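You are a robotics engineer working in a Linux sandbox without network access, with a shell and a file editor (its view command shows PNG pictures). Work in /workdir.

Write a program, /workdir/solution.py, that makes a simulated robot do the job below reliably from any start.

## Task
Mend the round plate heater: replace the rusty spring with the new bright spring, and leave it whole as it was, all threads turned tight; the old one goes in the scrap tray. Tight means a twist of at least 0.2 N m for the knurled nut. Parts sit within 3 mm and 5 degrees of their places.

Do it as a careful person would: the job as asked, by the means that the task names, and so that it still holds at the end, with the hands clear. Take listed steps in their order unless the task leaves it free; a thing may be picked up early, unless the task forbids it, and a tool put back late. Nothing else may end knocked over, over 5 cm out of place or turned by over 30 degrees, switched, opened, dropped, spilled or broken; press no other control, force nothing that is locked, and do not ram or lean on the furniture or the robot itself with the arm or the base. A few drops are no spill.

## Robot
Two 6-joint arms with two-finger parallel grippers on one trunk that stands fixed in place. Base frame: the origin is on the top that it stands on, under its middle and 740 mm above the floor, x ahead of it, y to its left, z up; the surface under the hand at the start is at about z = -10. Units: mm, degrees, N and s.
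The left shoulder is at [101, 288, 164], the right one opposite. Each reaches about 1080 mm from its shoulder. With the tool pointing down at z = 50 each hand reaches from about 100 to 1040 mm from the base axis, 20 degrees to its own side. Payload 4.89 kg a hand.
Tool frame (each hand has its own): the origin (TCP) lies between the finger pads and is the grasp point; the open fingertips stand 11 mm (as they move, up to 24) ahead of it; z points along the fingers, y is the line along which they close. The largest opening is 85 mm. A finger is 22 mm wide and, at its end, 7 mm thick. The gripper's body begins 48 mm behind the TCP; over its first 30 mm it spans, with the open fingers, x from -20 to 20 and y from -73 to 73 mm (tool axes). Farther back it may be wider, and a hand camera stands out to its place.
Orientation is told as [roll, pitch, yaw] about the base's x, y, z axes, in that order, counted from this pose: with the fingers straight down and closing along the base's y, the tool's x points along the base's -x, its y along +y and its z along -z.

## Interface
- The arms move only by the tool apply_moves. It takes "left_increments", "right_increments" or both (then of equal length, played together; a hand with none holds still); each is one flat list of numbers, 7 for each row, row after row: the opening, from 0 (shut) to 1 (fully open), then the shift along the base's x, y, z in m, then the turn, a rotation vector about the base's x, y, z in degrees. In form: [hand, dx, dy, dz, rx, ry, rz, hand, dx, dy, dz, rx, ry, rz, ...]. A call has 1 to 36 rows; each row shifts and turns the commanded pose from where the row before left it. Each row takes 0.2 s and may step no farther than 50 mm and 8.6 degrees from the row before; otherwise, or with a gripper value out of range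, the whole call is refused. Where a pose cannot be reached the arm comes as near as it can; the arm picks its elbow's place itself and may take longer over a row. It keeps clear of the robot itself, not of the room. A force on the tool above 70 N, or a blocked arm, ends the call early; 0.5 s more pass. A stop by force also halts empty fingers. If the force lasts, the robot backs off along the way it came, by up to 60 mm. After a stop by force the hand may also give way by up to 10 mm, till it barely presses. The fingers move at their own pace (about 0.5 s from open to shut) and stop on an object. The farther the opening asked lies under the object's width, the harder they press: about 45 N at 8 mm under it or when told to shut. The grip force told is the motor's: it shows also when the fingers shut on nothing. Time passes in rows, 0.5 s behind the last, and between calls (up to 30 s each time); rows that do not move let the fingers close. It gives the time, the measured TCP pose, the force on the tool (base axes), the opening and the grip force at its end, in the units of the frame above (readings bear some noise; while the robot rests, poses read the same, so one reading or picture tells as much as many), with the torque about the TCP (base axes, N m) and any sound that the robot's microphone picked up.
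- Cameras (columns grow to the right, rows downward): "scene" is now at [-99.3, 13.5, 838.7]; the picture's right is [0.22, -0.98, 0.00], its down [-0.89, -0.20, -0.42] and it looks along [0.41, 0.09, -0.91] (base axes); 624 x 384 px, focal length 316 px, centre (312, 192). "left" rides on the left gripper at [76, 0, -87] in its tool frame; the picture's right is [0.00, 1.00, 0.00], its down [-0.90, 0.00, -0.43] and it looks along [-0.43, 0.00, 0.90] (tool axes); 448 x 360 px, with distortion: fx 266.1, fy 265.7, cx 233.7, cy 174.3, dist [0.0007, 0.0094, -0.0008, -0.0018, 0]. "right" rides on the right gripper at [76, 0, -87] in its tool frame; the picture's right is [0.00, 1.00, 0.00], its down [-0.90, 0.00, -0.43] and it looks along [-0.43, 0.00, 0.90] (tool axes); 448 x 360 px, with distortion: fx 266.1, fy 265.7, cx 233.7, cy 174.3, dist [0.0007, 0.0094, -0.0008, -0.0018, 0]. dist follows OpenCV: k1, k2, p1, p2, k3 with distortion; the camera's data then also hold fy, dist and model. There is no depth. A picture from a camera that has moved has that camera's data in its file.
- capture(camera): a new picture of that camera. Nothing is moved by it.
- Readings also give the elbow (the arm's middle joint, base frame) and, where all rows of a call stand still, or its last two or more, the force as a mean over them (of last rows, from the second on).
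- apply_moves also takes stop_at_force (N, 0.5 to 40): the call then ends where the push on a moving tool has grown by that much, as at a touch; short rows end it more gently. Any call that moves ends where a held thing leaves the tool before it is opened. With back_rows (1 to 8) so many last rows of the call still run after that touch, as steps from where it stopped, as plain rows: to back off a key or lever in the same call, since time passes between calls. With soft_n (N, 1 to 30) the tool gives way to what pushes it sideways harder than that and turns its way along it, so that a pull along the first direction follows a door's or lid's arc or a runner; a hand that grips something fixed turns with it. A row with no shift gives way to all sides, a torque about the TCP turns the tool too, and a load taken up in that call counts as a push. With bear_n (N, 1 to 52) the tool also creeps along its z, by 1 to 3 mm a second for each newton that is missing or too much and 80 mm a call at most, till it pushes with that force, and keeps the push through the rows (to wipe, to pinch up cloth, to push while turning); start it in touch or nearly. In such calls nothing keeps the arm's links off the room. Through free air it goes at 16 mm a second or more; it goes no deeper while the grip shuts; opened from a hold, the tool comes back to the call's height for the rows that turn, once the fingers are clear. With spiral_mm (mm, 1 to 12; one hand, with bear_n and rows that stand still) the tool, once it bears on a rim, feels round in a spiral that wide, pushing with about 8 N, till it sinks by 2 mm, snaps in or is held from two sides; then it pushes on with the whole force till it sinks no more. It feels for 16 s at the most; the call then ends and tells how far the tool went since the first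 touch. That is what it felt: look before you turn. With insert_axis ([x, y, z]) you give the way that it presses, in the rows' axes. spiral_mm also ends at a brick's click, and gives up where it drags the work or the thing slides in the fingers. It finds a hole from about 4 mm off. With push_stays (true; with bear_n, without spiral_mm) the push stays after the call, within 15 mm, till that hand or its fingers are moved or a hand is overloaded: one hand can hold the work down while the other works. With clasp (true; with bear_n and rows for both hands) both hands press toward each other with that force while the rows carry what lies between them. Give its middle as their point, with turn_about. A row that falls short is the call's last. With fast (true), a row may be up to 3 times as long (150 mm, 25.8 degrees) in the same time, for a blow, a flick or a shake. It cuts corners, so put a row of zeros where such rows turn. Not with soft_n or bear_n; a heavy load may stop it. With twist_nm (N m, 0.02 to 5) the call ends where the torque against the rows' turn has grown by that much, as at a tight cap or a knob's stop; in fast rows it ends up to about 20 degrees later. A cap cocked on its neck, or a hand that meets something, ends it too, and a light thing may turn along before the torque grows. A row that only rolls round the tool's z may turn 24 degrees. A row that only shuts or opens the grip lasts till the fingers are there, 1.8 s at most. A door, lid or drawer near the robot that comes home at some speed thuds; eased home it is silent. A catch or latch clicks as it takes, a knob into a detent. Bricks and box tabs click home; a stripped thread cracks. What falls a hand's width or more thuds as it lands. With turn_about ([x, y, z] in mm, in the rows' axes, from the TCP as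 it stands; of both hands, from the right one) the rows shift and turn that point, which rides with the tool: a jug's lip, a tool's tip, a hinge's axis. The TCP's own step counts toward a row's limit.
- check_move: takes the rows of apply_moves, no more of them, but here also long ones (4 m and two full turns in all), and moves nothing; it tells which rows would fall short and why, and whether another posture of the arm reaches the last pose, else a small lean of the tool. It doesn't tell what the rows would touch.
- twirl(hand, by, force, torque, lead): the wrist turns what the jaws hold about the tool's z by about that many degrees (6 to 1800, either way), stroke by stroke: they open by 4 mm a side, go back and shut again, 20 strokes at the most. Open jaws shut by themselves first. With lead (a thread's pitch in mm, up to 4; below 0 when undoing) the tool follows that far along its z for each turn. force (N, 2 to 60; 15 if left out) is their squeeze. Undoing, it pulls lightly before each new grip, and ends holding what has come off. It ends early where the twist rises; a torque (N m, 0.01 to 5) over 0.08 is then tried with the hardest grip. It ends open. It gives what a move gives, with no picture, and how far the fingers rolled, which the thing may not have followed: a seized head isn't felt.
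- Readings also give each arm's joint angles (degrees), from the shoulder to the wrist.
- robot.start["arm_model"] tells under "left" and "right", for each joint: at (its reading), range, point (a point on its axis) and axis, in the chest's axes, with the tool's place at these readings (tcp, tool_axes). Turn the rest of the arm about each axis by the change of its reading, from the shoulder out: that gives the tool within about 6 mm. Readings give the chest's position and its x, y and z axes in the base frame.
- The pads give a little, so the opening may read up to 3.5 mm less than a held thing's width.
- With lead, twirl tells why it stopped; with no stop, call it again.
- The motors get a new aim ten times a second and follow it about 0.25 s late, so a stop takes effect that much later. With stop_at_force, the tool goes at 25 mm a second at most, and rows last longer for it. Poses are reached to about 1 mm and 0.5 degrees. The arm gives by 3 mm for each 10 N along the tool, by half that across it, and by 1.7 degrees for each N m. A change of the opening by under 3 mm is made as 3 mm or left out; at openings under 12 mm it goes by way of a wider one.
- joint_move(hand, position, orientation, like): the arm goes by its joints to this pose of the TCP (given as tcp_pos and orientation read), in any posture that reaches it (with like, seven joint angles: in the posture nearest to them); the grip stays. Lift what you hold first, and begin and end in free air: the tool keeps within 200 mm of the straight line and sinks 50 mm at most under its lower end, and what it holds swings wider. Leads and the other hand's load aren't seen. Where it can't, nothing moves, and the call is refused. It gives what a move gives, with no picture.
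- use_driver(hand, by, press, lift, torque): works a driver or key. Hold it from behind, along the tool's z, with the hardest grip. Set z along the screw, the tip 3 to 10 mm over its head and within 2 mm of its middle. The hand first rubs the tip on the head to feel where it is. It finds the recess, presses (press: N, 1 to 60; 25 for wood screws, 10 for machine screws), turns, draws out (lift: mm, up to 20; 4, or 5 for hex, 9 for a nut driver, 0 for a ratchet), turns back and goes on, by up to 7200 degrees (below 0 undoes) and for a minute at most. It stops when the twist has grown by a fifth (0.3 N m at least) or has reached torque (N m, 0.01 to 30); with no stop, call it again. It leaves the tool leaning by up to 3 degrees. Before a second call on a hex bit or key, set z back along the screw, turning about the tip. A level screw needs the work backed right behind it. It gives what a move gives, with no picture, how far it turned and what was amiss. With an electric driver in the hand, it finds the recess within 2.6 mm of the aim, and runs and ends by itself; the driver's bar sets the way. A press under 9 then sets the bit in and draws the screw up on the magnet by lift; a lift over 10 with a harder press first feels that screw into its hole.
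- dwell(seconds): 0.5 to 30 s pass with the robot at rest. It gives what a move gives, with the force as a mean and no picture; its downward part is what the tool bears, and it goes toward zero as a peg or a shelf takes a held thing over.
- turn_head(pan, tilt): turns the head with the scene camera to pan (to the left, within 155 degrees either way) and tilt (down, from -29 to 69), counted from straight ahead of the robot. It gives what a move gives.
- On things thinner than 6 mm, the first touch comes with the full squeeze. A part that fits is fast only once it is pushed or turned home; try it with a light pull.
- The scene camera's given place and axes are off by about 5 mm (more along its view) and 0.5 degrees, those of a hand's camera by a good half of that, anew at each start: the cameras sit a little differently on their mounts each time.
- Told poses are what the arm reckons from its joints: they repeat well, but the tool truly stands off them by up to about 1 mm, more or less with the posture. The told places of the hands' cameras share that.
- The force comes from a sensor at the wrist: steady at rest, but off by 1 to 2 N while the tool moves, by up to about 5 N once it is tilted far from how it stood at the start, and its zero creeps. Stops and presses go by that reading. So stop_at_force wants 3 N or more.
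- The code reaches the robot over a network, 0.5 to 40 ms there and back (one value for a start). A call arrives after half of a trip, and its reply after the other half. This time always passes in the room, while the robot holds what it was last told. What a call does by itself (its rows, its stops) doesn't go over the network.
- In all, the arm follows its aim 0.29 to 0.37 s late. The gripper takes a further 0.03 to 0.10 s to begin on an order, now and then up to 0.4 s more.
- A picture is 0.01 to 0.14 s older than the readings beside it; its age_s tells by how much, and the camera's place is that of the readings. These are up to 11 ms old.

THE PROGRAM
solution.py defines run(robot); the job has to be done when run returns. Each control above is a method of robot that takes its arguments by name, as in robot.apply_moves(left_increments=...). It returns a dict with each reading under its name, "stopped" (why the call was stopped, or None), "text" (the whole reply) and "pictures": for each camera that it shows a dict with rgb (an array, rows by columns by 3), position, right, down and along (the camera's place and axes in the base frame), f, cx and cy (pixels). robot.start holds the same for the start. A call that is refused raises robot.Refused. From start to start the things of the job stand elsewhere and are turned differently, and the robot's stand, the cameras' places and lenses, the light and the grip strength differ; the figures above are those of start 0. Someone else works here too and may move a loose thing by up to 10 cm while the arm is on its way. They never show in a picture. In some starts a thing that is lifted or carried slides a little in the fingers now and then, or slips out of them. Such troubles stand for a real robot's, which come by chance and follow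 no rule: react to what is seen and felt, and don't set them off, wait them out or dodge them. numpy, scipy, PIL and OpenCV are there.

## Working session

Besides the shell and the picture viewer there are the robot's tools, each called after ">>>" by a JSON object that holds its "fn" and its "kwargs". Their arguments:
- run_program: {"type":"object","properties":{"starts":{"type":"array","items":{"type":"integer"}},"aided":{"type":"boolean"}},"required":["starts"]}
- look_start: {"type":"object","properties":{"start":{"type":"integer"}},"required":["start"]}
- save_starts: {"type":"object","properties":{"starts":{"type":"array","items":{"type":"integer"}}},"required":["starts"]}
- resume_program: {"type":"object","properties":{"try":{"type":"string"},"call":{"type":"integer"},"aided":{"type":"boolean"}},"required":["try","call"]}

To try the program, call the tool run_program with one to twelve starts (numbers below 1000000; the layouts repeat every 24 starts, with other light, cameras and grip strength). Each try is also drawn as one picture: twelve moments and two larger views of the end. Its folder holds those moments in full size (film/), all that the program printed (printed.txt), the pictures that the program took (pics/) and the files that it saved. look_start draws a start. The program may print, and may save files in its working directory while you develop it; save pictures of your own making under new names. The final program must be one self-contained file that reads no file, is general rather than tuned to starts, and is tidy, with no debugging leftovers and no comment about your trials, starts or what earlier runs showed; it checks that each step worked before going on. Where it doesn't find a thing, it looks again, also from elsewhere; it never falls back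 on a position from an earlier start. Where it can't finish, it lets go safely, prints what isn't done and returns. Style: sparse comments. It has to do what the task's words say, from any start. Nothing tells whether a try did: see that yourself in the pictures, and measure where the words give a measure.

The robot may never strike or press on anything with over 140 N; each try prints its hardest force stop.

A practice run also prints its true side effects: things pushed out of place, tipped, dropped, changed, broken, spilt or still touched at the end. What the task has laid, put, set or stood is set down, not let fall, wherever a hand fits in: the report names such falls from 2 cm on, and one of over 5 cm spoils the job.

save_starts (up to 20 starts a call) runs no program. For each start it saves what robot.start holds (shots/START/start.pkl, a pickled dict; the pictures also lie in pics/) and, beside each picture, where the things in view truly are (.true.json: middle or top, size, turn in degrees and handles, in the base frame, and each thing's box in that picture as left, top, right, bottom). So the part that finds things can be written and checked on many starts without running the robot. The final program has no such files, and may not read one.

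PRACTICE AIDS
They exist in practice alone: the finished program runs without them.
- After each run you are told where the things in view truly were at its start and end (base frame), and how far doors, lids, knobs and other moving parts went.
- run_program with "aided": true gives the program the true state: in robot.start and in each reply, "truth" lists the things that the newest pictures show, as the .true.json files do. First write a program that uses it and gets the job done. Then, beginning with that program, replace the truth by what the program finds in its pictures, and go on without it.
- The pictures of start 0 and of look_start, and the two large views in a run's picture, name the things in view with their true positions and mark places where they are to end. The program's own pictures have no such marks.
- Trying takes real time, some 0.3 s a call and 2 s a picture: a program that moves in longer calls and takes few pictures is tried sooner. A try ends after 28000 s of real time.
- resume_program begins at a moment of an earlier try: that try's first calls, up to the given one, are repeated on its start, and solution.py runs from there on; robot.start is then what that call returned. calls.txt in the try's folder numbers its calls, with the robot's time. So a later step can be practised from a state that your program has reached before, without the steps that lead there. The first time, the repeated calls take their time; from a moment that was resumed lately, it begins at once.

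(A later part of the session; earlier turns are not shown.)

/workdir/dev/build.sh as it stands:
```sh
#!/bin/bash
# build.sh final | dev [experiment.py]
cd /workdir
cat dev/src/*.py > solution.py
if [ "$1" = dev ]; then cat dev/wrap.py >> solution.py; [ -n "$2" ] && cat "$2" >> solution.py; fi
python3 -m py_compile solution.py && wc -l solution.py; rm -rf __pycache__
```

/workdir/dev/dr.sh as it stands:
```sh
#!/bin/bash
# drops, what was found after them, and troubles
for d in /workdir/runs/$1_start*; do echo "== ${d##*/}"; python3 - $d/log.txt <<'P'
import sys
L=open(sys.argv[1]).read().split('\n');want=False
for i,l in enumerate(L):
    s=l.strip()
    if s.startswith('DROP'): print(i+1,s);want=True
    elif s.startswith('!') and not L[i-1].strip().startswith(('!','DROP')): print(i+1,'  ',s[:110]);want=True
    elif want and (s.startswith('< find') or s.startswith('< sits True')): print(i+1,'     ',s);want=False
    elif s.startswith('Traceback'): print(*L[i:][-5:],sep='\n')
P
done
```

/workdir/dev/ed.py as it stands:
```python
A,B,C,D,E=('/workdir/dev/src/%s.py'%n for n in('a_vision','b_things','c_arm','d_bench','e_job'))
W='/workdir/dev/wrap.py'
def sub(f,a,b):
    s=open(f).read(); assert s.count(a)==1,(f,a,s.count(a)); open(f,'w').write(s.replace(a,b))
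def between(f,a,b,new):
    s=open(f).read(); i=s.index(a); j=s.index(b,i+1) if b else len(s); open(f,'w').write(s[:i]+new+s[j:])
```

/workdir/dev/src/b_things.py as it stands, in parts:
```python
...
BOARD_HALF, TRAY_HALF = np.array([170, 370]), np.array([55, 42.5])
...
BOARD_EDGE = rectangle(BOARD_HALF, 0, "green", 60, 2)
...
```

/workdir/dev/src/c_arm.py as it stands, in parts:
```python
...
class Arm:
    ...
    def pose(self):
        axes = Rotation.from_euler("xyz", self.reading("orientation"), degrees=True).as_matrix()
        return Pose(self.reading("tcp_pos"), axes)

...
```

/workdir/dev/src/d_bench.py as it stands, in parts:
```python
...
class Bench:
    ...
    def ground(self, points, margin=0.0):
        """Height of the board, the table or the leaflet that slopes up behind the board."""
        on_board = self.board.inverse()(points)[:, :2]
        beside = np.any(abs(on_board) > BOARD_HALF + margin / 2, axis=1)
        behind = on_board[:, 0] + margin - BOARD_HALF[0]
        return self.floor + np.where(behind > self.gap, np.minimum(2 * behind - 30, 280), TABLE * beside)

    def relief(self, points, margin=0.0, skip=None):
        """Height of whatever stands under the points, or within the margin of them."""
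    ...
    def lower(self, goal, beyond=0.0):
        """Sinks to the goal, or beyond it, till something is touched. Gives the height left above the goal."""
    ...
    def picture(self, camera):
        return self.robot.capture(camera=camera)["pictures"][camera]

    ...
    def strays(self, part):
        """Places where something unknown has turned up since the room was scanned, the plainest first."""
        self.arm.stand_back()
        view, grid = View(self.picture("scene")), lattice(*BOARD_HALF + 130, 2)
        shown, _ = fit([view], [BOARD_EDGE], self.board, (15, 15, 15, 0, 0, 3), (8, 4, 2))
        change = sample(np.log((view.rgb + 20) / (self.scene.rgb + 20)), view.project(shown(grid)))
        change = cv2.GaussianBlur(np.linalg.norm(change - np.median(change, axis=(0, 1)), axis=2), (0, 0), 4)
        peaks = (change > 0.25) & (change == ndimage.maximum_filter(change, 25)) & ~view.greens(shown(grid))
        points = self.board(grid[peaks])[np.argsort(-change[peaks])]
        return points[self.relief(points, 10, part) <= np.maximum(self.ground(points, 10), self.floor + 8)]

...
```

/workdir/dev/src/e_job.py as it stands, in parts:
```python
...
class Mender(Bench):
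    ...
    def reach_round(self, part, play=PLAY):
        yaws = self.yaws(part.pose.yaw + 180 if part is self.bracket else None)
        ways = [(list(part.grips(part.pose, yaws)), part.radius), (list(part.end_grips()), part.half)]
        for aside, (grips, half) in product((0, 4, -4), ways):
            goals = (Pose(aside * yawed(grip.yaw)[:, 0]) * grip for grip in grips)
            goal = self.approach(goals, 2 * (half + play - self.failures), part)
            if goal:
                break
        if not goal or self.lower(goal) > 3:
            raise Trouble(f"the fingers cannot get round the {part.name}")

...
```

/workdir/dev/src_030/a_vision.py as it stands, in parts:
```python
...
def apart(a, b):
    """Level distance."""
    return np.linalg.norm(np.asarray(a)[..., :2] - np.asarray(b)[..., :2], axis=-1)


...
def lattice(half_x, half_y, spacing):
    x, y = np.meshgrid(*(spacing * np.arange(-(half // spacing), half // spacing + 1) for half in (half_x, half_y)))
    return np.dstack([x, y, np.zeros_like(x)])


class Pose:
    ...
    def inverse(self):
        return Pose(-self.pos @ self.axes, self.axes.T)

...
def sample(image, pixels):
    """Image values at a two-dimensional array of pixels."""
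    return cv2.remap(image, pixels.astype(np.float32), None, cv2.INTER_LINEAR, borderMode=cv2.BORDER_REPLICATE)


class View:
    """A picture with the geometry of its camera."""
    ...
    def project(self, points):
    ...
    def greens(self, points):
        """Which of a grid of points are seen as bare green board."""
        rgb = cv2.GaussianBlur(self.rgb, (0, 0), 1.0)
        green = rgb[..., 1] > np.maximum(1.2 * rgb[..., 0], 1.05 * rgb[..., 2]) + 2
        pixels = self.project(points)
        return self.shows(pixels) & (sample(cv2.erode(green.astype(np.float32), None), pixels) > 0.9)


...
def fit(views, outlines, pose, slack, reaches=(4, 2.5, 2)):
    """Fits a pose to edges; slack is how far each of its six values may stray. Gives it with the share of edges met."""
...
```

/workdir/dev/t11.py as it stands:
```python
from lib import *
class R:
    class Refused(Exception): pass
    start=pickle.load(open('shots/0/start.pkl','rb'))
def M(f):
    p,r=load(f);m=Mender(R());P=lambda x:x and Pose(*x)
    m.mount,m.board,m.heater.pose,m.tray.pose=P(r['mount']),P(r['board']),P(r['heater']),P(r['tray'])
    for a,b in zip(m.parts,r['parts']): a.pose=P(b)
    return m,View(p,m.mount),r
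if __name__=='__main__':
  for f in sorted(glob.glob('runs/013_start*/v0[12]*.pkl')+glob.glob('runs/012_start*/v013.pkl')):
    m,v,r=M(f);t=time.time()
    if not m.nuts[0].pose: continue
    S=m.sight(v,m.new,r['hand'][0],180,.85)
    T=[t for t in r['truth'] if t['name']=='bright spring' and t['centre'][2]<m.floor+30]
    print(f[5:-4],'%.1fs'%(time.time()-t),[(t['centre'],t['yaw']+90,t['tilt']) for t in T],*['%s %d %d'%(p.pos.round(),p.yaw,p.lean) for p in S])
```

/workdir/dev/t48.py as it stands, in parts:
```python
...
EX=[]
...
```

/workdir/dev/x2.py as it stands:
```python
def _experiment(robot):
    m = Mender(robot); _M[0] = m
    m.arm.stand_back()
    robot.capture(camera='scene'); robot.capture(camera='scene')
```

View /workdir/pics/m.png

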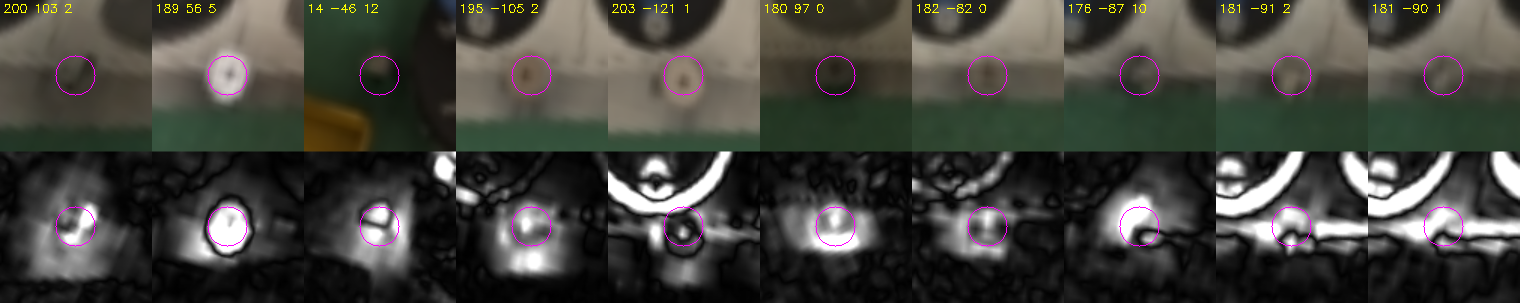

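```bash
cd /workdir && cat > dev/t49.py <<'E'
exec(open('dev/t48.py').read().split('G=lattice')[0])
for xmax,cap,s,mode in product((212,222),(.2,.3),(6,8),('constant','mirror')):
    G=lattice(250,500,2)+(xmax-250,0,5);out=[]
    for m,a,b,c in EX:
        va,vb=(View(r['pictures']['scene']) for r in(a,b))
        sh,_=fit([vb],[BOARD_EDGE],m.board,(15,15,15,0,0,3),(8,4,2))
        ch=sample(np.log((vb.rgb+20)/(va.rgb+20)),vb.project(sh(G)))
        ch=ndimage.gaussian_filter(np.minimum(cap,np.linalg.norm(ch-np.median(ch,axis=(0,1)),axis=2)),s,mode=mode)
        pk=(ch>.11)&(ch==ndimage.maximum_filter(ch,15))&~vb.greens(sh(G))
        P=m.board(G[pk])[np.argsort(-ch[pk])];V=np.sort(ch[pk])[::-1]
        lost=min(m.nuts,key=lambda n:n.pose.pos[2])
        ok=m.relief(P,10,lost)<=np.maximum(m.ground(P,10),m.floor+8);P=P[ok];V=V[ok]
        if not len(P): out.append('none');continue
        i=apart(P,c).argmin();e=m.board.inverse()(P[i])-m.board.inverse()(c)
        out.append('%d/%d:%d,%d(%d)'%(i+1,len(P),e[0],e[1],100*V[i]))
    print(xmax,cap,s,mode[:3],*out)
E
python3 dev/t49.py
```

```text
212 0.2 6 con 1/1:-12,-3(18) 1/1:-3,-6(17) 1/2:-4,-1(18) 1/3:-7,-2(18) 2/6:-17,3(13) 1/2:0,-5(18) 1/3:0,-9(17) 1/2:9,1(17) 1/4:4,-4(17) 2/5:6,-1(17)
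212 0.2 6 mir 1/1:-4,-3(19) 1/1:-1,-6(17) 1/2:-4,-1(18) 1/3:-3,-2(19) 2/9:8,17(15) 1/3:0,-5(18) 1/3:0,-9(17) 2/2:11,3(17) 1/6:30,-42(18) 3/8:14,-3(18)
212 0.2 8 con 1/1:-12,-3(16) 1/1:-3,-6(15) 1/1:-2,-1(16) 2/2:-9,0(16) 2/2:-13,3(12) 1/2:0,-5(15) 1/2:1,-7(14) 1/1:7,1(15) 1/3:4,-8(15) 1/3:6,-3(16)
212 0.2 8 mir 1/1:11,-3(18) 1/1:2,-4(15) 1/2:-2,-1(16) 1/3:6,-2(17) 2/7:8,11(14) 1/2:1,-5(15) 1/2:5,-9(15) 1/2:11,3(16) 1/4:30,-36(18) 2/5:30,-13(18)
212 0.3 6 con 1/2:-12,-3(26) 1/1:-3,-4(24) 1/2:-6,0(25) 1/3:-9,-2(26) 3/9:-15,3(15) 1/3:0,-3(25) 1/3:0,-9(23) 2/3:7,-2(24) 2/6:4,-10(24) 1/6:6,-5(25)
212 0.3 6 mir 1/2:-8,-3(27) 1/1:-3,-4(24) 1/2:-6,0(25) 1/3:-5,-2(26) 3/9:8,17(19) 1/3:0,-3(25) 1/5:0,-9(23) 3/3:7,-2(24) 3/9:30,-42(26) 5/9:10,-9(25)
212 0.3 8 con 1/1:-12,-3(22) 1/1:-3,-6(20) 1/1:-4,-1(22) 1/3:-9,-2(21) 2/4:-13,3(14) 1/2:0,-3(21) 1/2:0,-9(19) 2/3:7,0(20) 2/5:6,-16(21) 3/5:6,-9(22)
212 0.3 8 mir 1/1:0,-3(25) 1/1:-1,-4(20) 1/2:-4,-1(22) 1/3:2,-2(23) 2/7:8,11(17) 1/3:0,-3(21) 1/2:3,-9(19) 3/3:9,0(20) 2/6:30,-38(25) 2/6:30,-37(25)
222 0.2 6 con 1/1:-8,-3(19) 1/1:-3,-6(17) 1/1:-4,-1(18) 1/2:-7,-2(18) 2/7:-3,11(14) 1/2:0,-5(18) 1/3:0,-9(17) 1/1:9,1(17) 1/4:6,-6(17) 2/5:10,-3(18)
222 0.2 6 mir 1/1:-6,-3(19) 1/1:-3,-6(17) 1/2:-4,-1(18) 1/4:-7,-2(18) 3/6:18,-16(16) 1/3:0,-5(18) 1/4:0,-9(17) 1/2:9,1(17) 2/6:8,-6(17) 2/6:10,-3(18)
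222 0.2 8 con 1/1:-8,-3(17) 1/1:-1,-4(15) 1/1:-2,-1(16) 1/2:-5,-2(16) 2/3:-7,3(13) 1/2:0,-5(15) 1/1:3,-7(15) 1/1:7,1(15) 1/3:8,-10(16) 1/3:10,-5(16)
222 0.2 8 mir 1/1:-2,-3(18) 1/1:-1,-4(15) 1/1:-2,-1(16) 1/2:-5,-2(16) 3/5:18,-8(15) 1/2:0,-5(15) 1/2:3,-7(15) 1/1:7,1(15) 1/4:18,-36(17) 1/5:14,-7(17)
222 0.3 6 con 1/1:-10,-3(26) 1/1:-3,-4(24) 1/2:-6,0(25) 1/3:-7,-2(26) 2/8:0,13(17) 1/3:0,-3(25) 1/3:0,-9(23) 2/3:7,-2(24) 3/8:6,-10(24) 1/6:8,-7(25)
222 0.3 6 mir 1/1:-10,-3(27) 1/1:-3,-4(24) 1/2:-6,0(25) 1/4:-7,-2(26) 3/8:18,-16(22) 1/3:0,-3(25) 1/7:0,-9(23) 2/3:7,-2(24) 3/9:6,-10(24) 1/7:8,-7(25)
222 0.3 8 con 1/1:-8,-3(23) 1/1:-3,-6(20) 1/1:-4,-1(22) 1/2:-7,-2(22) 2/5:-3,1(16) 1/2:0,-3(21) 1/2:1,-9(19) 2/2:7,0(20) 2/4:10,-24(22) 2/4:10,-11(23)
222 0.3 8 mir 1/1:-6,-3(24) 1/1:-3,-4(20) 1/2:-4,-1(22) 1/4:-5,-2(22) 3/8:18,-10(20) 1/3:0,-3(21) 1/3:1,-9(19) 2/3:7,0(20) 2/6:18,-36(23) 2/6:14,-15(23)
```

```bash
cd /workdir && n=$(grep -n '354.4 94.2' runs/042_start3038/log.txt | head -1 | cut -d: -f1); sed -n "$((n-48)),$((n))p" runs/042_start3038/log.txt | grep -v '^ *\.' | cut -c1-170
```

```text
  m#465 t787 (370.7 94.8 151.1|23.8) 85 -> (371.1 94.9 151.0|23.8) F [0.7 -1.7 0.4] T0.25,0.10,0.00 w84.8 
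 < check_heater v56 
< screw_on  (399.0 58.1 75.1|-156.4)
> screw_on knurled nut
 > put_on knurled nut
  > sits knurled nut
  < sits False (339.9 210.4 9.5|19.6) true [339.0, 210.0, 9.0] 138.0/0
  > take knurled nut
   > find knurled nut
    m#468 t789 (339.9 210.4 151.1|23.6) 85 -> (340.2 210.2 151.1|23.7) F [0.7 -1.6 1.0] T0.23,0.08,0.00 w84.8 
    m#471 t792 (385.8 230.0 151.1|23.6) 85 -> (386.0 229.8 150.7|23.7) F [0.4 -1.2 1.0] T0.16,0.05,-0.01 w84.8 
   < find  (339.9 210.3 9.1|0.0) true [339.0, 210.0, 9.0] 138.0/0
   > lift knurled nut
    m#474 t794 (339.9 210.3 151.1|23.6) 42 -> (340.4 210.7 150.7|23.8) F [1.6 -1.1 0.8] T0.17,0.23,0.01 w41.7 
    > lower (339.9 210.3 28.1|23.6)
     m#475 t800 (339.9 210.3 36.1|23.6) pace=5 stop=4 -> (340.3 210.5 36.4|23.8) F [1.1 -1.8 0.6] T0.25,0.15,-0.01 w41.7 
     m#476 t801 (339.9 210.3 28.1|23.6) pace=2 stop=4 -> (340.4 210.4 28.5|23.8) F [0.5 -0.7 0.6] T0.08,0.07,0.02 w41.7 
    < lower 0.40 
    m#477 t802 0 -> (340.4 210.4 28.4|23.8) F [0.4 -0.5 0.8] T0.09,0.05,0.01 w24.0 
    m#478 t804 (339.9 210.3 49.1|23.6) pace=5 stop=10 -> (340.3 210.7 49.0|23.8) F [0.5 -0.9 -0.4] T0.12,0.07,-0.02 w24.0 
    m#479 t806 (339.9 210.3 151.1|23.6) pace=25 -> (340.2 210.6 151.5|23.8) F [0.0 -1.6 -0.2] T0.24,0.02,-0.01 w24.0 
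   < lift  (339.7 210.4 132.1|-0.0) grip (-0.5 0.0 -19.4|-23.8)
  < take  (339.7 210.4 132.1|-0.0)
  > check_heater
   m#481 t807 (339.9 210.3 151.1|23.6) (370.9 95.0 151.1|23.6) -> (371.0 94.7 151.4|23.7) F [1.2 -1.3 -0.2] T0.18,0.18,0.00 w24.0 
  < check_heater v59 
  > check_grip knurled nut v59
  < check_grip  (370.5 94.5 132.0|-0.1) true [370.0, 94.0, 132.0] 137.0/0 grip (-0.5 0.0 -18.5|-23.7)
  m#484 t809 (370.9 95.0 151.1|23.6) (363.8 140.2 151.1|23.6) -> (363.7 139.5 151.0|23.8 L0.4) F [0.6 -2.2 0.9] T0.32,0.08,-0.01 w24.0 
  > lower (363.8 140.2 107.6|23.6)
   m#485 t811 (363.8 140.2 115.6|23.6) pace=5 stop=4 -> (364.0 140.5 115.3|23.8 L0.4) F [-0.4 -1.5 0.8] T0.21,-0.07,0.01 w24.0 
   m#486 t813 (363.8 140.2 94.6|23.6) pace=2 stop=4 -> (364.0 140.5 106.9|23.8) F [-0.1 -1.7 -0.1] T0.31,0.00,-0.01 w24.0 row 7 TOUCH
  < lower -0.67 
  m#487 t831 (363.8 140.2 106.9|23.6) (363.8 140.2 106.9|23.6) bear=6 spir=4 -> (358.7 146.1 99.8|23.9 L0.4) F [2.5 6.1 4.6] T0.18,0.05,0.01 w24.0 
  m#488 t832 36.00 -> (358.7 146.2 99.8|23.9 L0.4) F [-0.2 -1.0 1.1] T0.13,-0.02,-0.02 w36.0 
  m#489 t834 (358.7 146.1 151.1|23.9 L0.4) pace=25 -> (358.1 145.1 149.9|23.9 L0.4) F [0.0 -1.1 0.2] T0.16,-0.01,-0.01 w36.0 
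  > sits knurled nut
   > check_heater
    m#491 t836 (371.2 94.3 151.1|23.5) 85 -> (370.5 93.8 150.7|23.5) F [0.3 -0.8 0.6] T0.12,0.05,-0.01 w85.2 
```

```bash
cd /workdir/dev && python3 - <<'E'
from ed import *
between(D,'        view, grid = View(self.picture("scene"))','        points = self.board(grid[peaks])','''        view, grid = View(self.picture("scene")), lattice(*BOARD_HALF + 80, 2) + (-28, 0, 5)
        shown, _ = fit([view], [BOARD_EDGE], self.board, (15, 15, 15, 0, 0, 3), (8, 4, 2))
        change = sample(np.log((view.rgb + 20) / (self.scene.rgb + 20)), view.project(shown(grid)))
        change = np.linalg.norm(change - np.median(change, axis=(0, 1)), axis=2)
        change = ndimage.gaussian_filter(np.minimum(change, 0.2), 8, mode="constant")
        peaks = (change > 0.11) & (change == ndimage.maximum_filter(change, 15)) & ~view.greens(shown(grid))
''')
sub(E,'if not goal or self.lower(goal) > 3:','if not goal or self.lower(goal) > play - 5:')
E
cd ..; python3 dev/mkres2.py 042_start3027:83:11:390:31 042_start3033:59:11:298:14 > dev/x2.py; dev/build.sh dev dev/x2.py
```

```text
1233 solution.py
```

>>> {"fn": "resume_program", "kwargs": {"try": "042_start3033", "call": 483, "aided": true}}

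```text
start 3033: the program ran to its end; ended at 1024 s after 413 calls; force stops 0; side effects: none; picture: runs/043_start3033/film.png
truly, at the start (base frame, mm): round plate heater middle [319.0, 58.0, 41.0], turned -139.0 degrees; bright spring middle [81.0, 222.0, 9.0], turned -4.0 degrees; spring bracket middle [307.0, 72.0, 81.0], turned -139.0 degrees; knurled nut middle [282.0, 101.0, 76.0], turned -139.0 degrees; knurled nut middle [299.0, 12.0, 76.0], turned -139.0 degrees; knurled nut middle [367.0, 72.0, 76.0], turned -139.0 degrees; scrap tray top [189.0, -107.0, 6.0], turned -104.0 degrees; leaflet middle [604.0, -16.0, 125.0], turned -104.0 degrees
truly, at the end (base frame, mm): round plate heater middle [317.0, 59.0, 41.0], turned -139.0 degrees; bright spring middle [297.0, 14.0, 46.0], turned -139.0 degrees; bright spring middle [365.0, 74.0, 46.0], turned -139.0 degrees; spring bracket middle [306.0, 72.0, 81.0], turned -139.0 degrees; knurled nut middle [280.0, 103.0, 76.0], turned 39.0 degrees; knurled nut middle [297.0, 14.0, 76.0], turned -27.0 degrees; knurled nut middle [423.0, 121.0, 10.0], turned 40.0 degrees; rusty spring middle [190.0, -106.0, 22.0], turned -131.0 degrees; scrap tray top [189.0, -107.0, 6.0], turned -104.0 degrees
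done screw nut 2 tight
real 435 s, 413 calls, 38 pictures, 225 refusals
```

>>> {"fn": "resume_program", "kwargs": {"try": "042_start3027", "call": 1814, "aided": true}}

```text
start 3027: the program ran to its end; ended at 1022 s after 517 calls; force stops 0; side effects: none; picture: runs/044_start3027/film.png
truly, at the start (base frame, mm): round plate heater middle [381.0, 79.0, 40.0], turned -103.0 degrees; bright spring middle [259.0, 85.0, 17.0], turned 151.0 degrees; spring bracket middle [363.0, 83.0, 79.0], turned -103.0 degrees; knurled nut middle [325.0, 92.0, 74.0], turned -103.0 degrees; knurled nut middle [391.0, 30.0, 74.0], turned -103.0 degrees; knurled nut middle [411.0, 118.0, 74.0], turned -103.0 degrees; scrap tray top [279.0, -65.0, 5.0], turned 11.0 degrees; leaflet middle [649.0, -3.0, 124.0], turned -95.0 degrees; green project board middle [355.0, 35.0, 3.0], turned -97.0 degrees; scrap tray middle [279.0, -65.0, 13.0], turned 11.0 degrees
truly, at the end (base frame, mm): round plate heater middle [379.0, 78.0, 40.0], turned -104.0 degrees; bright spring middle [388.0, 29.0, 44.0], turned -104.0 degrees; bright spring middle [410.0, 116.0, 44.0], turned -104.0 degrees; spring bracket middle [360.0, 83.0, 79.0], turned -104.0 degrees; knurled nut middle [324.0, 92.0, 74.0], turned 89.0 degrees; knurled nut middle [389.0, 29.0, 74.0], turned -113.0 degrees; knurled nut middle [444.0, 182.0, 9.0], turned 95.0 degrees; rusty spring middle [279.0, -65.0, 21.0], turned -103.0 degrees; scrap tray top [279.0, -65.0, 5.0], turned 11.0 degrees
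done screw nut 2 tight
real 410 s, 517 calls, 33 pictures, 355 refusals
```

```bash
cd /workdir && for d in $(ls -d runs/* | tail -2); do echo $d; grep -v '^ *\.' $d/log.txt | grep -m1 -A24 '< strays' | cut -c1-170; done; dev/dr.sh 043 | head; dev/dr.sh 044 | head
```

```text
runs/043_start3033
   < strays [492.2 -74.5 6.2] (298.1 13.8 1.2|-0.0)
   > lift knurled nut 16
    m#320 t845 (488.9 -74.0 151.2|-8.5 L15.0) 58 -> (488.6 -74.6 151.7|-8.4 L15.1) F [1.0 0.6 -0.8] T-0.09,0.10,-0.03 w58.0 
    > lower (488.9 -74.0 21.2|-8.5 L15.0)
     m#321 t851 (488.9 -74.0 29.2|-8.5 L15.0) pace=5 stop=4 -> (488.9 -74.6 38.1|-8.4 L15.1) F [0.3 -0.1 -0.6] T0.01,0.01,-0.01 w58.0 row 25 TOUCH
     m#322 t852 (488.9 -74.0 29.2|-8.5 L15.0) pace=5 stop=4 -> (488.9 -74.6 33.4|-8.4 L15.1) F [0.1 0.0 -0.9] T-0.02,-0.03,0.00 w58.0 row 2 TOUCH
     m#323 t853 (488.9 -74.0 29.2|-8.5 L15.0) pace=5 stop=4 -> (488.3 -74.9 30.5|-8.4 L15.1) F [-0.1 0.2 0.1] T-0.06,0.06,-0.03 w58.0 row 1 TOUCH
    < lower 9.27 
    m#324 t855 0 -> (491.1 -74.7 36.5|-8.6 L15.6) F [3.4 1.1 10.8] T0.08,-0.05,-0.03 w14.8 
    m#325 t856 (488.9 -74.9 51.5|-8.5 L15.0) pace=5 stop=10 -> (489.1 -73.8 51.5|-8.6 L15.1) F [0.1 0.1 -1.5] T-0.01,-0.03,-0.03 w11.6 
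    m#326 t858 (488.9 -73.8 151.2|-8.5 L15.0) pace=25 -> (489.2 -74.0 150.9|-8.6 L15.1) F [0.3 0.3 -1.5] T-0.04,-0.03,-0.02 w11.6 
   < lift  (492.9 -74.7 120.6|-0.1) grip (-4.2 0.0 -30.2|8.1 L15.1)
   > park knurled nut
    > set_down knurled nut [433.2 -30.5 1.2]
     m#328 t859 (488.9 -73.8 151.2|-8.5 L15.0) (429.5 -30.0 151.2|-8.5 L15.1) -> (429.9 -29.8 151.4|-8.6 L15.2) F [0.5 0.0 -1.8] T0.01,0.00,-0.02 w11.6 
     > lower (429.5 -30.0 39.5|-8.5 L15.1)
      m#329 t864 (429.5 -30.0 47.5|-8.5 L15.1) pace=5 stop=4 -> (429.8 -30.5 48.8|-8.6 L15.2) F [0.1 0.8 1.8] T-0.04,-0.01,-0.02 w11.6 
      m#330 t865 (429.5 -30.0 27.5|-8.5 L15.1) pace=2 stop=4 -> (429.9 -30.5 48.8|-8.6 L15.2) F [0.7 0.4 0.3] T-0.09,-0.01,-0.02 w11.6 row 3 TOUCH
     < lower 9.30 
     m#331 t866 23.60 -> (429.9 -30.5 48.7|-8.6 L15.2) F [0.1 0.3 -0.4] T-0.05,-0.03,-0.01 w23.6 
     m#332 t868 (429.5 -30.0 151.2|-8.5 L15.1) pace=25 -> (429.7 -30.5 150.8|-8.6 L15.2) F [0.6 -0.2 -0.7] T0.03,0.03,-0.01 w23.6 
    < set_down  (433.7 -31.2 18.5|-0.1)
   < park  (433.7 -31.2 18.5|-0.1)
   > find knurled nut
    m#334 t871 (433.7 -31.2 151.2|-48.5) 85 -> (433.9 -31.7 150.8|-48.7) F [-0.2 -0.2 0.0] T0.02,-0.03,-0.01 w85.2 
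runs/044_start3027
   < strays [530.3 -93.8 5.5] (389.6 30.5 0.5|-0.0)
   > lift knurled nut 16
    m#441 t890 (527.0 -93.0 150.5|-12.8 L15.0) 58 -> (527.5 -92.8 150.8|-12.8 L14.8) F [-0.4 -0.5 0.7] T0.07,-0.04,0.03 w58.4 
    > lower (527.0 -93.0 20.5|-12.8 L15.0)
     m#442 t896 (527.0 -93.0 28.5|-12.8 L15.0) pace=5 stop=4 -> (527.9 -93.4 28.6|-12.8 L14.8) F [0.2 -0.3 0.3] T0.03,0.05,0.03 w58.4 
     m#443 t897 (527.0 -93.0 20.5|-12.8 L15.0) pace=2 stop=4 -> (527.0 -93.2 21.0|-12.8 L14.8) F [0.0 -0.9 0.5] T0.11,0.01,0.04 w58.4 
    < lower 0.47 
    m#444 t898 0 -> (526.9 -93.2 21.2|-12.8 L14.8) F [-0.6 -0.8 0.9] T0.12,-0.02,0.05 w27.6 
    m#445 t900 (527.0 -93.0 41.5|-12.8 L15.0) pace=5 stop=10 -> (526.8 -93.0 41.9|-12.8 L14.8) F [-0.9 -1.0 0.1] T0.13,-0.11,0.03 w27.6 
    m#446 t902 (527.0 -93.0 150.5|-12.8 L15.0) pace=25 -> (526.4 -92.6 150.7|-12.8 L14.8) F [-0.2 0.1 0.1] T-0.02,-0.02,0.00 w27.6 
   < lift  (529.7 -93.3 129.2|0.0) grip (-2.2 0.0 -21.6|12.4 L14.8)
   > park knurled nut
    > set_down knurled nut [438.1 -58.0 0.5]
     m#448 t903 (527.0 -93.0 150.5|-12.8 L15.0) (434.8 -57.3 150.5|-12.8 L14.8) -> (434.4 -57.4 150.6|-12.8 L14.8) F [-0.6 -0.7 0.0] T0.11,-0.08,0.03 w27.6 
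     > lower (434.8 -57.3 30.0|-12.8 L14.8)
      m#449 t908 (434.8 -57.3 38.0|-12.8 L14.8) pace=5 stop=4 -> (434.6 -57.3 38.5|-12.8 L14.8) F [-0.1 -0.3 0.8] T0.04,0.03,0.03 w27.6 
      m#450 t910 (434.8 -57.3 18.0|-12.8 L14.8) pace=2 stop=4 -> (434.5 -57.6 30.2|-12.8 L14.8) F [0.3 -1.1 1.6] T0.16,0.09,0.06 w27.6 row 6 TOUCH
     < lower 0.20 
     m#451 t911 39.60 -> (434.5 -57.6 30.1|-12.8 L14.8) F [0.7 -0.7 1.2] T0.09,0.12,0.04 w40.0 
     m#452 t912 (434.8 -57.3 150.5|-12.8 L14.8) pace=25 -> (434.3 -57.5 151.0|-12.8 L14.8) F [-0.3 -0.5 0.3] T0.04,-0.04,0.01 w40.0 
    < set_down  (437.8 -58.3 8.7|0.0)
   < park  (437.8 -58.3 8.7|0.0)
   > find knurled nut
    m#454 t914 (437.8 -58.3 150.5|-12.8) 85 -> (437.4 -58.0 150.3|-12.8) F [0.2 0.2 0.5] T-0.03,0.02,-0.01 w85.2 
    m#457 t917 (496.4 -65.2 150.5|-12.8) 85 -> (496.4 -65.2 149.9|-12.8 L0.4) F [-0.6 -0.3 0.3] T0.01,-0.11,0.00 w85.2 
== 043_start3033
47    ! find Trouble('the knurled nut was not found')
79       < find  (424.9 -29.1 14.2|78.0 L90.0) true [425.0, -28.0, 14.0] -8.0/90
== 044_start3027
42    ! find Trouble('the knurled nut was not found')
75       < find  (447.9 -54.0 8.5|0.0) true [448.0, -54.0, 9.0] -101.0/0
```

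```bash
cd /workdir && dev/build.sh final && wc -l solution.py && awk 'length>120' solution.py | wc -l && sed -n 1,420p solution.py
```

```text
1136 solution.py
1136 solution.py
3
"""Replaces the rusty spring of the round plate heater. Lengths are in mm, angles in degrees."""
from contextlib import suppress
from itertools import combinations, product

import cv2
import numpy as np
from scipy import ndimage
from scipy.optimize import least_squares
from scipy.spatial.transform import Rotation

UP = np.array([0.0, 0.0, 1.0])


class Trouble(Exception):
    """A step that cannot be finished."""


# Geometry

def turn(vector):
    """Rotation matrix of a rotation vector."""
    return cv2.Rodrigues(np.radians(np.asarray(vector, float)))[0]


def yawed(yaw, pitch=0.0):
    return turn([0, 0, yaw]) @ turn([0, pitch, 0])


def heading(vector):
    return float(np.degrees(np.arctan2(vector[1], vector[0])))


def wrap(angle):
    return (angle + 180) % 360 - 180


def at(point, z):
    return np.array([point[0], point[1], z], float)


def apart(a, b):
    """Level distance."""
    return np.linalg.norm(np.asarray(a)[..., :2] - np.asarray(b)[..., :2], axis=-1)


def compass(count):
    angles = np.linspace(0, 2 * np.pi, count, endpoint=False)
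    return np.stack([np.cos(angles), np.sin(angles), np.zeros(count)], axis=1)


def lattice(half_x, half_y, spacing):
    x, y = np.meshgrid(*(spacing * np.arange(-(half // spacing), half // spacing + 1) for half in (half_x, half_y)))
    return np.dstack([x, y, np.zeros_like(x)])


class Pose:
    def __init__(self, pos, axes=None):
        self.pos = np.array(pos, float)
        self.axes = np.eye(3) if axes is None else axes

    def __call__(self, points):
        return np.asarray(points) @ self.axes.T + self.pos

    def __mul__(self, other):
        return Pose(self(other.pos), self.axes @ other.axes)

    def inverse(self):
        return Pose(-self.pos @ self.axes, self.axes.T)

    def nudged(self, step):
        return Pose(self.pos + step[:3], turn(step[3:6]) @ self.axes)

    def raised(self, rise):
        return Pose(self.pos + rise * UP, self.axes)

    def third_nearest(self, yaw):
        """The same pose of a three-fold thing, with the yaw that is nearest to the given one."""
        return Pose(self.pos, self.axes @ yawed(120 * round((yaw - self.yaw) / 120)))

    @property
    def yaw(self):
        return wrap(heading(self.axes[:, 1]) - 90)

    @property
    def lean(self):
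        return float(np.degrees(np.arccos(min(1.0, abs(self.axes[2, 2])))))


# Vision

def sample(image, pixels):
    """Image values at a two-dimensional array of pixels."""
    return cv2.remap(image, pixels.astype(np.float32), None, cv2.INTER_LINEAR, borderMode=cv2.BORDER_REPLICATE)


class View:
    """A picture with the geometry of its camera."""

    def __init__(self, picture, mount=None):
        axes = np.stack([picture["right"], picture["down"], picture["along"]], axis=1)
        self.told = Pose(picture["position"], Rotation.from_matrix(axes).as_matrix())
        self.camera = self.told if mount is None else self.told * mount
        self.focal = np.array([picture["f"], picture.get("fy", picture["f"])])
        self.centre = np.array([picture["cx"], picture["cy"]])
        self.dist = np.array(picture.get("dist", np.zeros(5)), float)
        self.rgb = cv2.GaussianBlur(np.asarray(picture["rgb"], np.float32), (0, 0), 0.6)
        red, green, blue = cv2.split(self.rgb)
        self.layers = {
            "any": np.dstack([(red + green + blue) / 3, 1.5 * (red - green), (red + green) / 2 - blue]),
            "blue": blue - (red + 2 * green) / 3,
            "yellow": (red + green) / 2 - blue,
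            "green": green - red,
            "ungreen": red - green,
        }
        self.blues = np.uint8(self.layers["blue"] > 0.07 * (red + green + blue) + 3)

    def project(self, points):
        local = (np.asarray(points, float) - self.camera.pos) @ self.camera.axes
        depth = np.maximum(local[..., 2], 1.0)
        x, y = np.clip(local[..., 0] / depth, -2, 2), np.clip(local[..., 1] / depth, -2, 2)
        k1, k2, p1, p2, k3 = self.dist
        r2 = x * x + y * y
        gain = 1 + r2 * (k1 + r2 * (k2 + r2 * k3))
        u = x * gain + 2 * p1 * x * y + p2 * (r2 + 2 * x * x)
        v = y * gain + p1 * (r2 + 2 * y * y) + 2 * p2 * x * y
        return np.stack([u, v], axis=-1) * self.focal + self.centre

    def slide(self, point, z):
        """The point at the height z that lies on the same line of sight."""
        ray = point - self.camera.pos
        return self.camera.pos + ray * (z - self.camera.pos[2]) / ray[2]

    def shows(self, pixels, margin=2):
        size = np.array(self.rgb.shape[1::-1])
        return np.all((pixels >= margin) & (pixels <= size - 1 - margin), axis=-1)

    def rustiness(self, points):
        red, green, blue = np.median(sample(self.rgb, self.project(points)[None])[0], axis=0)
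        return (red - green - abs(green - blue) / 2) / (red + green + blue + 1)

    def blue_triangles(self, corners):
        """Yields the poses that put three corners on those of a blue patch."""
        lens = np.vstack([np.c_[np.diag(self.focal), self.centre], UP])
        for patch in cv2.findContours(self.blues, cv2.RETR_EXTERNAL, cv2.CHAIN_APPROX_SIMPLE)[0]:
            if cv2.contourArea(patch) > 1000:
                tips = max(map(np.float32, combinations(cv2.convexHull(patch, clockwise=True), 3)), key=cv2.contourArea)
                for spin, shift in zip(*cv2.solveP3P(corners, tips, lens, self.dist, cv2.SOLVEPNP_AP3P)[1:]):
                    yield self.camera * Pose(shift.ravel(), cv2.Rodrigues(spin)[0])

    def greens(self, points):
        """Which of a grid of points are seen as bare green board."""
        rgb = cv2.GaussianBlur(self.rgb, (0, 0), 1.0)
        green = rgb[..., 1] > np.maximum(1.2 * rgb[..., 0], 1.05 * rgb[..., 2]) + 2
        pixels = self.project(points)
        return self.shows(pixels) & (sample(cv2.erode(green.astype(np.float32), None), pixels) > 0.9)


class Outline:
    """Edge points of a level face, their outward normals, the layer they show in and the wall's depth below."""

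    def __init__(self, points, normals, layer="any", wall=0.0, yaws=(0,)):
        self.points, self.normals = np.array(points, float), np.array(normals, float)
        self.layer, self.wall, self.yaws = layer, wall, yaws

    def tripled(self, offset):
        thirds = [yawed(yaw).T for yaw in (0, 120, 240)]
        return Outline(np.vstack([(self.points + offset) @ third for third in thirds]),
                       np.vstack([self.normals @ third for third in thirds]), self.layer, self.wall, range(0, 120, 3))

    def correlate(self, field, values, yaw, spacing):
        """Matches complex values at the points with a complex field, everywhere in it."""
        cells = np.round(self.points @ yawed(yaw).T / spacing).astype(int)[:, :2]
        size = abs(cells).max()
        stencil = np.zeros((2 * size + 1, 2 * size + 1), complex)
        np.add.at(stencil, (cells[:, 1] + size, cells[:, 0] + size), values / len(cells))
        return sum(cv2.filter2D(np.float32(part(field)), -1, np.float32(part(stencil))) for part in (np.real, np.imag))

    def scores(self, view, pixels, spacing):
        """Yields for each yaw how well the edges match, on a level grid that shows at the given pixels."""
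        down, across = np.gradient(np.atleast_3d(sample(view.layers[self.layer], pixels)), axis=(0, 1))
        noise = 3.0 * np.linalg.norm(np.gradient(pixels, axis=0), axis=2) + 1e-3
        power = 2 if self.layer == "any" else 1  # a doubled angle makes light and dark edges alike
        slope = -across - 1j * down
        field = np.sum(slope ** power, axis=2) / (np.sum(abs(slope) ** 2, axis=2) + noise ** 2) ** (power / 2)
        field *= view.shows(pixels)
        for yaw in self.yaws:
            yield self.correlate(field, (self.normals @ yawed(yaw).T @ (1, 1j, 0)) ** power, yaw, spacing)


class Coils(Outline):
    """The stripes on the upper side of a spring that lies along x."""

    def __init__(self):
        super().__init__(lattice(13.5, 5.5, 0.5).reshape(-1, 3) + 6 * UP, [], yaws=range(0, 180, 6))

    def scores(self, view, pixels, spacing):
        grey = sample(view.rgb, pixels).mean(axis=2)
        detail = (grey - cv2.GaussianBlur(grey, (0, 0), 2 / spacing)) * view.shows(pixels)
        detail /= np.hypot(detail, 6)
        wave = np.exp(2j * np.pi * self.points @ (1, 0.12, 0) / 6.2)
        for yaw in self.yaws:
            yield np.hypot(*(self.correlate(detail, wave * phase, yaw, spacing) for phase in (1, 1j)))


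def ring(radius, hole=0.0, z=0.0, layer="any", count=40):
    rim, bore = compass(count), compass(count // 2 if hole else 0)
    return Outline(np.vstack([rim * radius, bore * hole]) + z * UP, np.vstack([rim, -bore]), layer)


def polygon(corners, z, layer, count, yaws=(0,)):
    """The corners run anticlockwise."""
    corners = np.array([at(corner, z) for corner in corners])
    sides = np.roll(corners, -1, axis=0) - corners
    normals = np.cross(sides, UP) / np.linalg.norm(sides, axis=1, keepdims=True)
    return Outline(np.vstack([corners + share * sides for share in np.linspace(0.12, 0.88, count)]),
                   np.tile(normals, (count, 1)), layer, yaws=yaws)


def rectangle(half, z, layer, count, yaw_step):
    return polygon(np.array([(1, 1), (-1, 1), (-1, -1), (1, -1)]) * half, z, layer, count, range(0, 180, yaw_step))


def three_arms(z):
    """The bracket's blue plate."""
    edge = [((x, side * (16.5 - 0.102 * x), 0), (0.1, side * 0.995, 0))
            for side in (-1, 1) for x in np.linspace(24, 50, 7)]
    for x, radius, ways in ((52, 11.2, compass(24)[np.r_[-5:6]]), (52, -3.75, compass(12)), (0, 24, compass(36)[5:8])):
        edge += [(way * abs(radius) + (x, 0, 0), way * np.sign(radius)) for way in ways]
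    return Outline(*zip(*edge), "blue", wall=6.0).tripled(z * UP)


def sightings(view, outline, centre, reach, least, spacing=1.0):
    """Level poses of an outline round a point, as (score, pose), best first."""
    size = int(apart(outline.points, (0, 0)).max() / spacing) + 2
    grid = centre + lattice(reach + size * spacing, reach + size * spacing, spacing)
    pixels = view.project(grid + outline.points[0, 2] * UP)
    best, yaws = 0.0, 0
    for yaw, score in zip(outline.yaws, outline.scores(view, pixels, spacing)):
        best, yaws = np.maximum(best, score), np.where(score > best, yaw, yaws)
    best *= apart(grid, centre) <= reach
    peaks = (best > least) & (best == ndimage.maximum_filter(best, 2 * size))
    found = [(score, Pose(pos, yawed(yaw))) for score, pos, yaw in zip(best[peaks], grid[peaks], yaws[peaks])]
    return sorted(found, key=lambda sighting: -sighting[0])


class Edges:
    """The picture edges that lie within reach (pixels) of an outline."""

    def __init__(self, view, outline, pose, reach):
        facing = np.sum((pose.inverse()(view.camera.pos) - outline.points) * outline.normals, axis=1) > 0
        points = outline.points - np.outer(facing * outline.wall, UP)
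        pixels = view.project(pose(points))
        along = view.project(pose(points + 0.2 * np.cross(UP, outline.normals))) - pixels
        across = along[:, ::-1] * (-1, 1) / (np.linalg.norm(along, axis=1, keepdims=True) + 1e-9)
        steps = np.arange(-reach - 1, reach + 1.01, 0.25)
        profile = sample(view.layers[outline.layer], pixels[:, None] + steps[:, None] * across[:, None])
        drop = profile[:, :-8] - profile[:, 8:]
        drop = np.linalg.norm(drop, axis=2) if drop.ndim == 3 else drop
        drop = ndimage.gaussian_filter1d(drop, 1.0, axis=1, mode="nearest")
        best, strength = drop.argmax(axis=1), drop.max(axis=1)
        good = view.shows(pixels, reach + 2) & (best > 0) & (best < drop.shape[1] - 1) & (strength > 3)
        self.view, self.points, self.across = view, points[good], across[good]
        self.pixels = (pixels + steps[4:-4][best, None] * across)[good]
        self.weights = np.minimum(1, strength[good] / 15)

    def misses(self, pose):
        return np.sum((self.view.project(pose(self.points)) - self.pixels) * self.across, axis=1)


def fit(views, outlines, pose, slack, reaches=(4, 2.5, 2)):
    """Fits a pose to edges; slack is how far each of its six values may stray. Gives it with the share of edges met."""
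    scales = np.diag(np.array(slack, float))[np.nonzero(slack)]

    def misses(values):
        return np.concatenate([edges.misses(pose.nudged(values @ scales)) for edges in found])

    values = np.zeros(len(scales))
    for reach in reaches:
        found = [Edges(view, outline, pose.nudged(values @ scales), reach) for view, outline in product(views, outlines)]
        weights = np.concatenate([edges.weights for edges in found])
        values = least_squares(lambda trial: np.append(misses(trial) * weights, trial / 2), values,
                               loss="cauchy", f_scale=reach / 4, max_nfev=15).x
    total = len(views) * sum(len(outline.points) for outline in outlines)
    return pose.nudged(values @ scales), np.sum(abs(misses(values)) < 1.0) / total


# The things of the job; heights count from the top of the green board

TABLE, TRAY_FLOOR, TRAY_RIM, PLATE, STUD_TIP, NUT_TOP, KNOB_TOP = -9, 4, 25, 28, 80, 82, 98
THREAD_TURNS, THREAD_PITCH = 6, 1.0
BOARD_HALF, TRAY_HALF = np.array([170, 370]), np.array([55, 42.5])
PLATE_RADIUS, STUDS = 75, 52 * compass(3)
FINGERTIP, PAD = 24, 11  # how far the shut fingers reach ahead, and half of their width
PAD_TO_HAND = Pose((FINGERTIP - PAD) * UP)
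RIGHTING = -25  # from this pitch the hand can give a part a quarter turn

BOARD_EDGE = rectangle(BOARD_HALF, 0, "green", 60, 2)
LABEL = polygon([(15.5, -43), (39.3, -56.3), (39.3, -29.7)], PLATE, "yellow", 13)
COLLAR = ring(8, z=8)
NUT_SIDE = polygon([(8, -13), (8, 13), (-3, 13), (-3, 8), (-8, 8), (-8, -8), (-3, -8), (-3, -13)], 0, "ungreen", 7,
                   range(0, 360, 6))
NUT_FACES = ring(13.1, 3.45).tripled(at(STUDS[0], NUT_TOP))


class Thing:
    """Found by its first outline, which has to score `least` on a grid of `spacing`, then fitted with `slack`."""
    pose = None
    half = 0.0  # height of the pose's origin over the foot
    spacing = 2
    slack = (5, 5, 0, 0, 0, 5)

    def postures(self):
        """The ways it may rest: outline, least score, height of the origin and pitch."""
        return [(self.outlines[0], self.least, self.half, 0)]

    def confirm(self, view, pose):
        """The completed pose of a sighting, or None if it is something else."""
        return pose

    def tumbled(self, view):
        """Sightings in any other posture."""
        return []


class Heater(Thing):
    name, outlines, least = "heater", [ring(PLATE_RADIUS, z=25, layer="ungreen", count=90), LABEL], 0.2

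    def confirm(self, view, pose):
        inside = (LABEL.points + LABEL.points.mean(axis=0) / 4) / 1.25
        poses = [Pose(pose.pos, yawed(yaw)) for yaw in range(0, 360, 2)]
        yellow = sample(view.layers["yellow"], view.project([turned(inside) for turned in poses])).mean(axis=1)
        return poses[yellow.argmax()] if yellow.max() > np.median(yellow) + 20 else None

    def bumps(self):
        """Top middles and radii of upright cylinders that enclose it."""
        studs = [(self.pose(at(stud, STUD_TIP)), 3) for stud in STUDS]
        return [(self.pose(PLATE * UP), PLATE_RADIUS + 1), (self.pose((-80, 0, 22)), 9), *studs]


class Tray(Thing):
    name, outlines, least = "scrap tray", [rectangle(TRAY_HALF, TRAY_RIM, "yellow", 24, 3)], 0.4
    slack = (5, 5, 5, 8, 8, 5)


class Part(Thing):
    """The fingertips take it `bite` below its top; seat and grip are its poses on the heater and in the hand."""
    grip = None
    spacing = 1
    slack = (3, 3, 8, 0, 0, 0)
    room = 45
    tumbles = (0, 90, -90, 180)  # the pitches in which it may be set down, best first

    def __init__(self, name, seat=None):
        self.name, self.seat = name, seat

    @property
    def lying(self):
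        return self.pose.lean > 45

    @property
    def upright(self):
        return self.pose.axes[2, 2] > 0.7

    @property
    def top(self):
        return self.pose.pos + (self.radius if self.lying else self.half) * UP

    def bumps(self):
        if self.lying:
            return [(self.top + end * self.half * self.pose.axes[:, 2], self.radius + 2) for end in (-0.5, 0.5)]
        return [(self.top, self.radius)]

    def grips(self, pose, yaws):
        """Hand poses that would hold it in a pose, best first."""
        lying = pose.lean > 45
        if lying:
            pitches, yaws = (RIGHTING, 0, 20, 35, RIGHTING + 90), heading(pose.axes[:, 2]) + np.array([180, 0])
        else:
            pitches = (0, -15, 15, RIGHTING, 30) if pose.axes[2, 2] > 0 else (RIGHTING, 0, -15, 15, 30)
        lowest = pose.pos + (2 - self.radius if lying else self.half - self.bite) * UP
        for pitch, yaw in product(pitches, yaws):
            axes = yawed(yaw, pitch)
            pad = lowest + PAD * abs(axes[2]).sum() * UP
            if pose.axes[2, 2] < 0.7:  # after a quarter turn it has to stand out below the pads
                pad += max(4, 17 - (self.half if lying else self.radius)) * np.sign(pitch) * yawed(yaw)[:, 0]
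            yield Pose(pad, axes) * PAD_TO_HAND

    def end_grips(self):
        """Hand poses that would take it by its ends, should it lie along a wall."""
        for pitch, side in product((0, 20, -20), (90, -90) if self.lying else ()):
            axes = yawed(heading(self.pose.axes[:, 2]) + side, pitch)
            yield Pose(self.pose.pos + (2 - self.radius + PAD * abs(axes[2]).sum()) * UP, axes) * PAD_TO_HAND


class Nut(Part):
    outlines, least = [ring(13.1, 3.45, 8)], 0.68
    radius, foot, half, bite = 13, 13, 8, 13
    strokes = 0

    def postures(self):
        return super().postures() + [(NUT_SIDE, 0.6, self.radius, 90)]

    def confirm(self, view, pose):
        if pose.lean > 45:
            return pose if view.greens(pose.pos + 24 * compass(24)[None]).mean() > 0.75 else None
        return Pose(pose.pos, yawed(0, 180)) if sightings(view, COLLAR, pose.pos, 2, 0.25) else pose


class Spring(Part):
    outlines, least = [ring(9.2, 4.7, 16)], 0.55
    radius, foot, half, bite = 9.25, 9.25, 16, 18
    tumbles = (0, 180, 90, -90)
    rusty = False

    @property
    def upright(self):
        return not self.lying

    def postures(self):
        return super().postures() + [(Coils(), 0.36, self.radius, 90)]
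```

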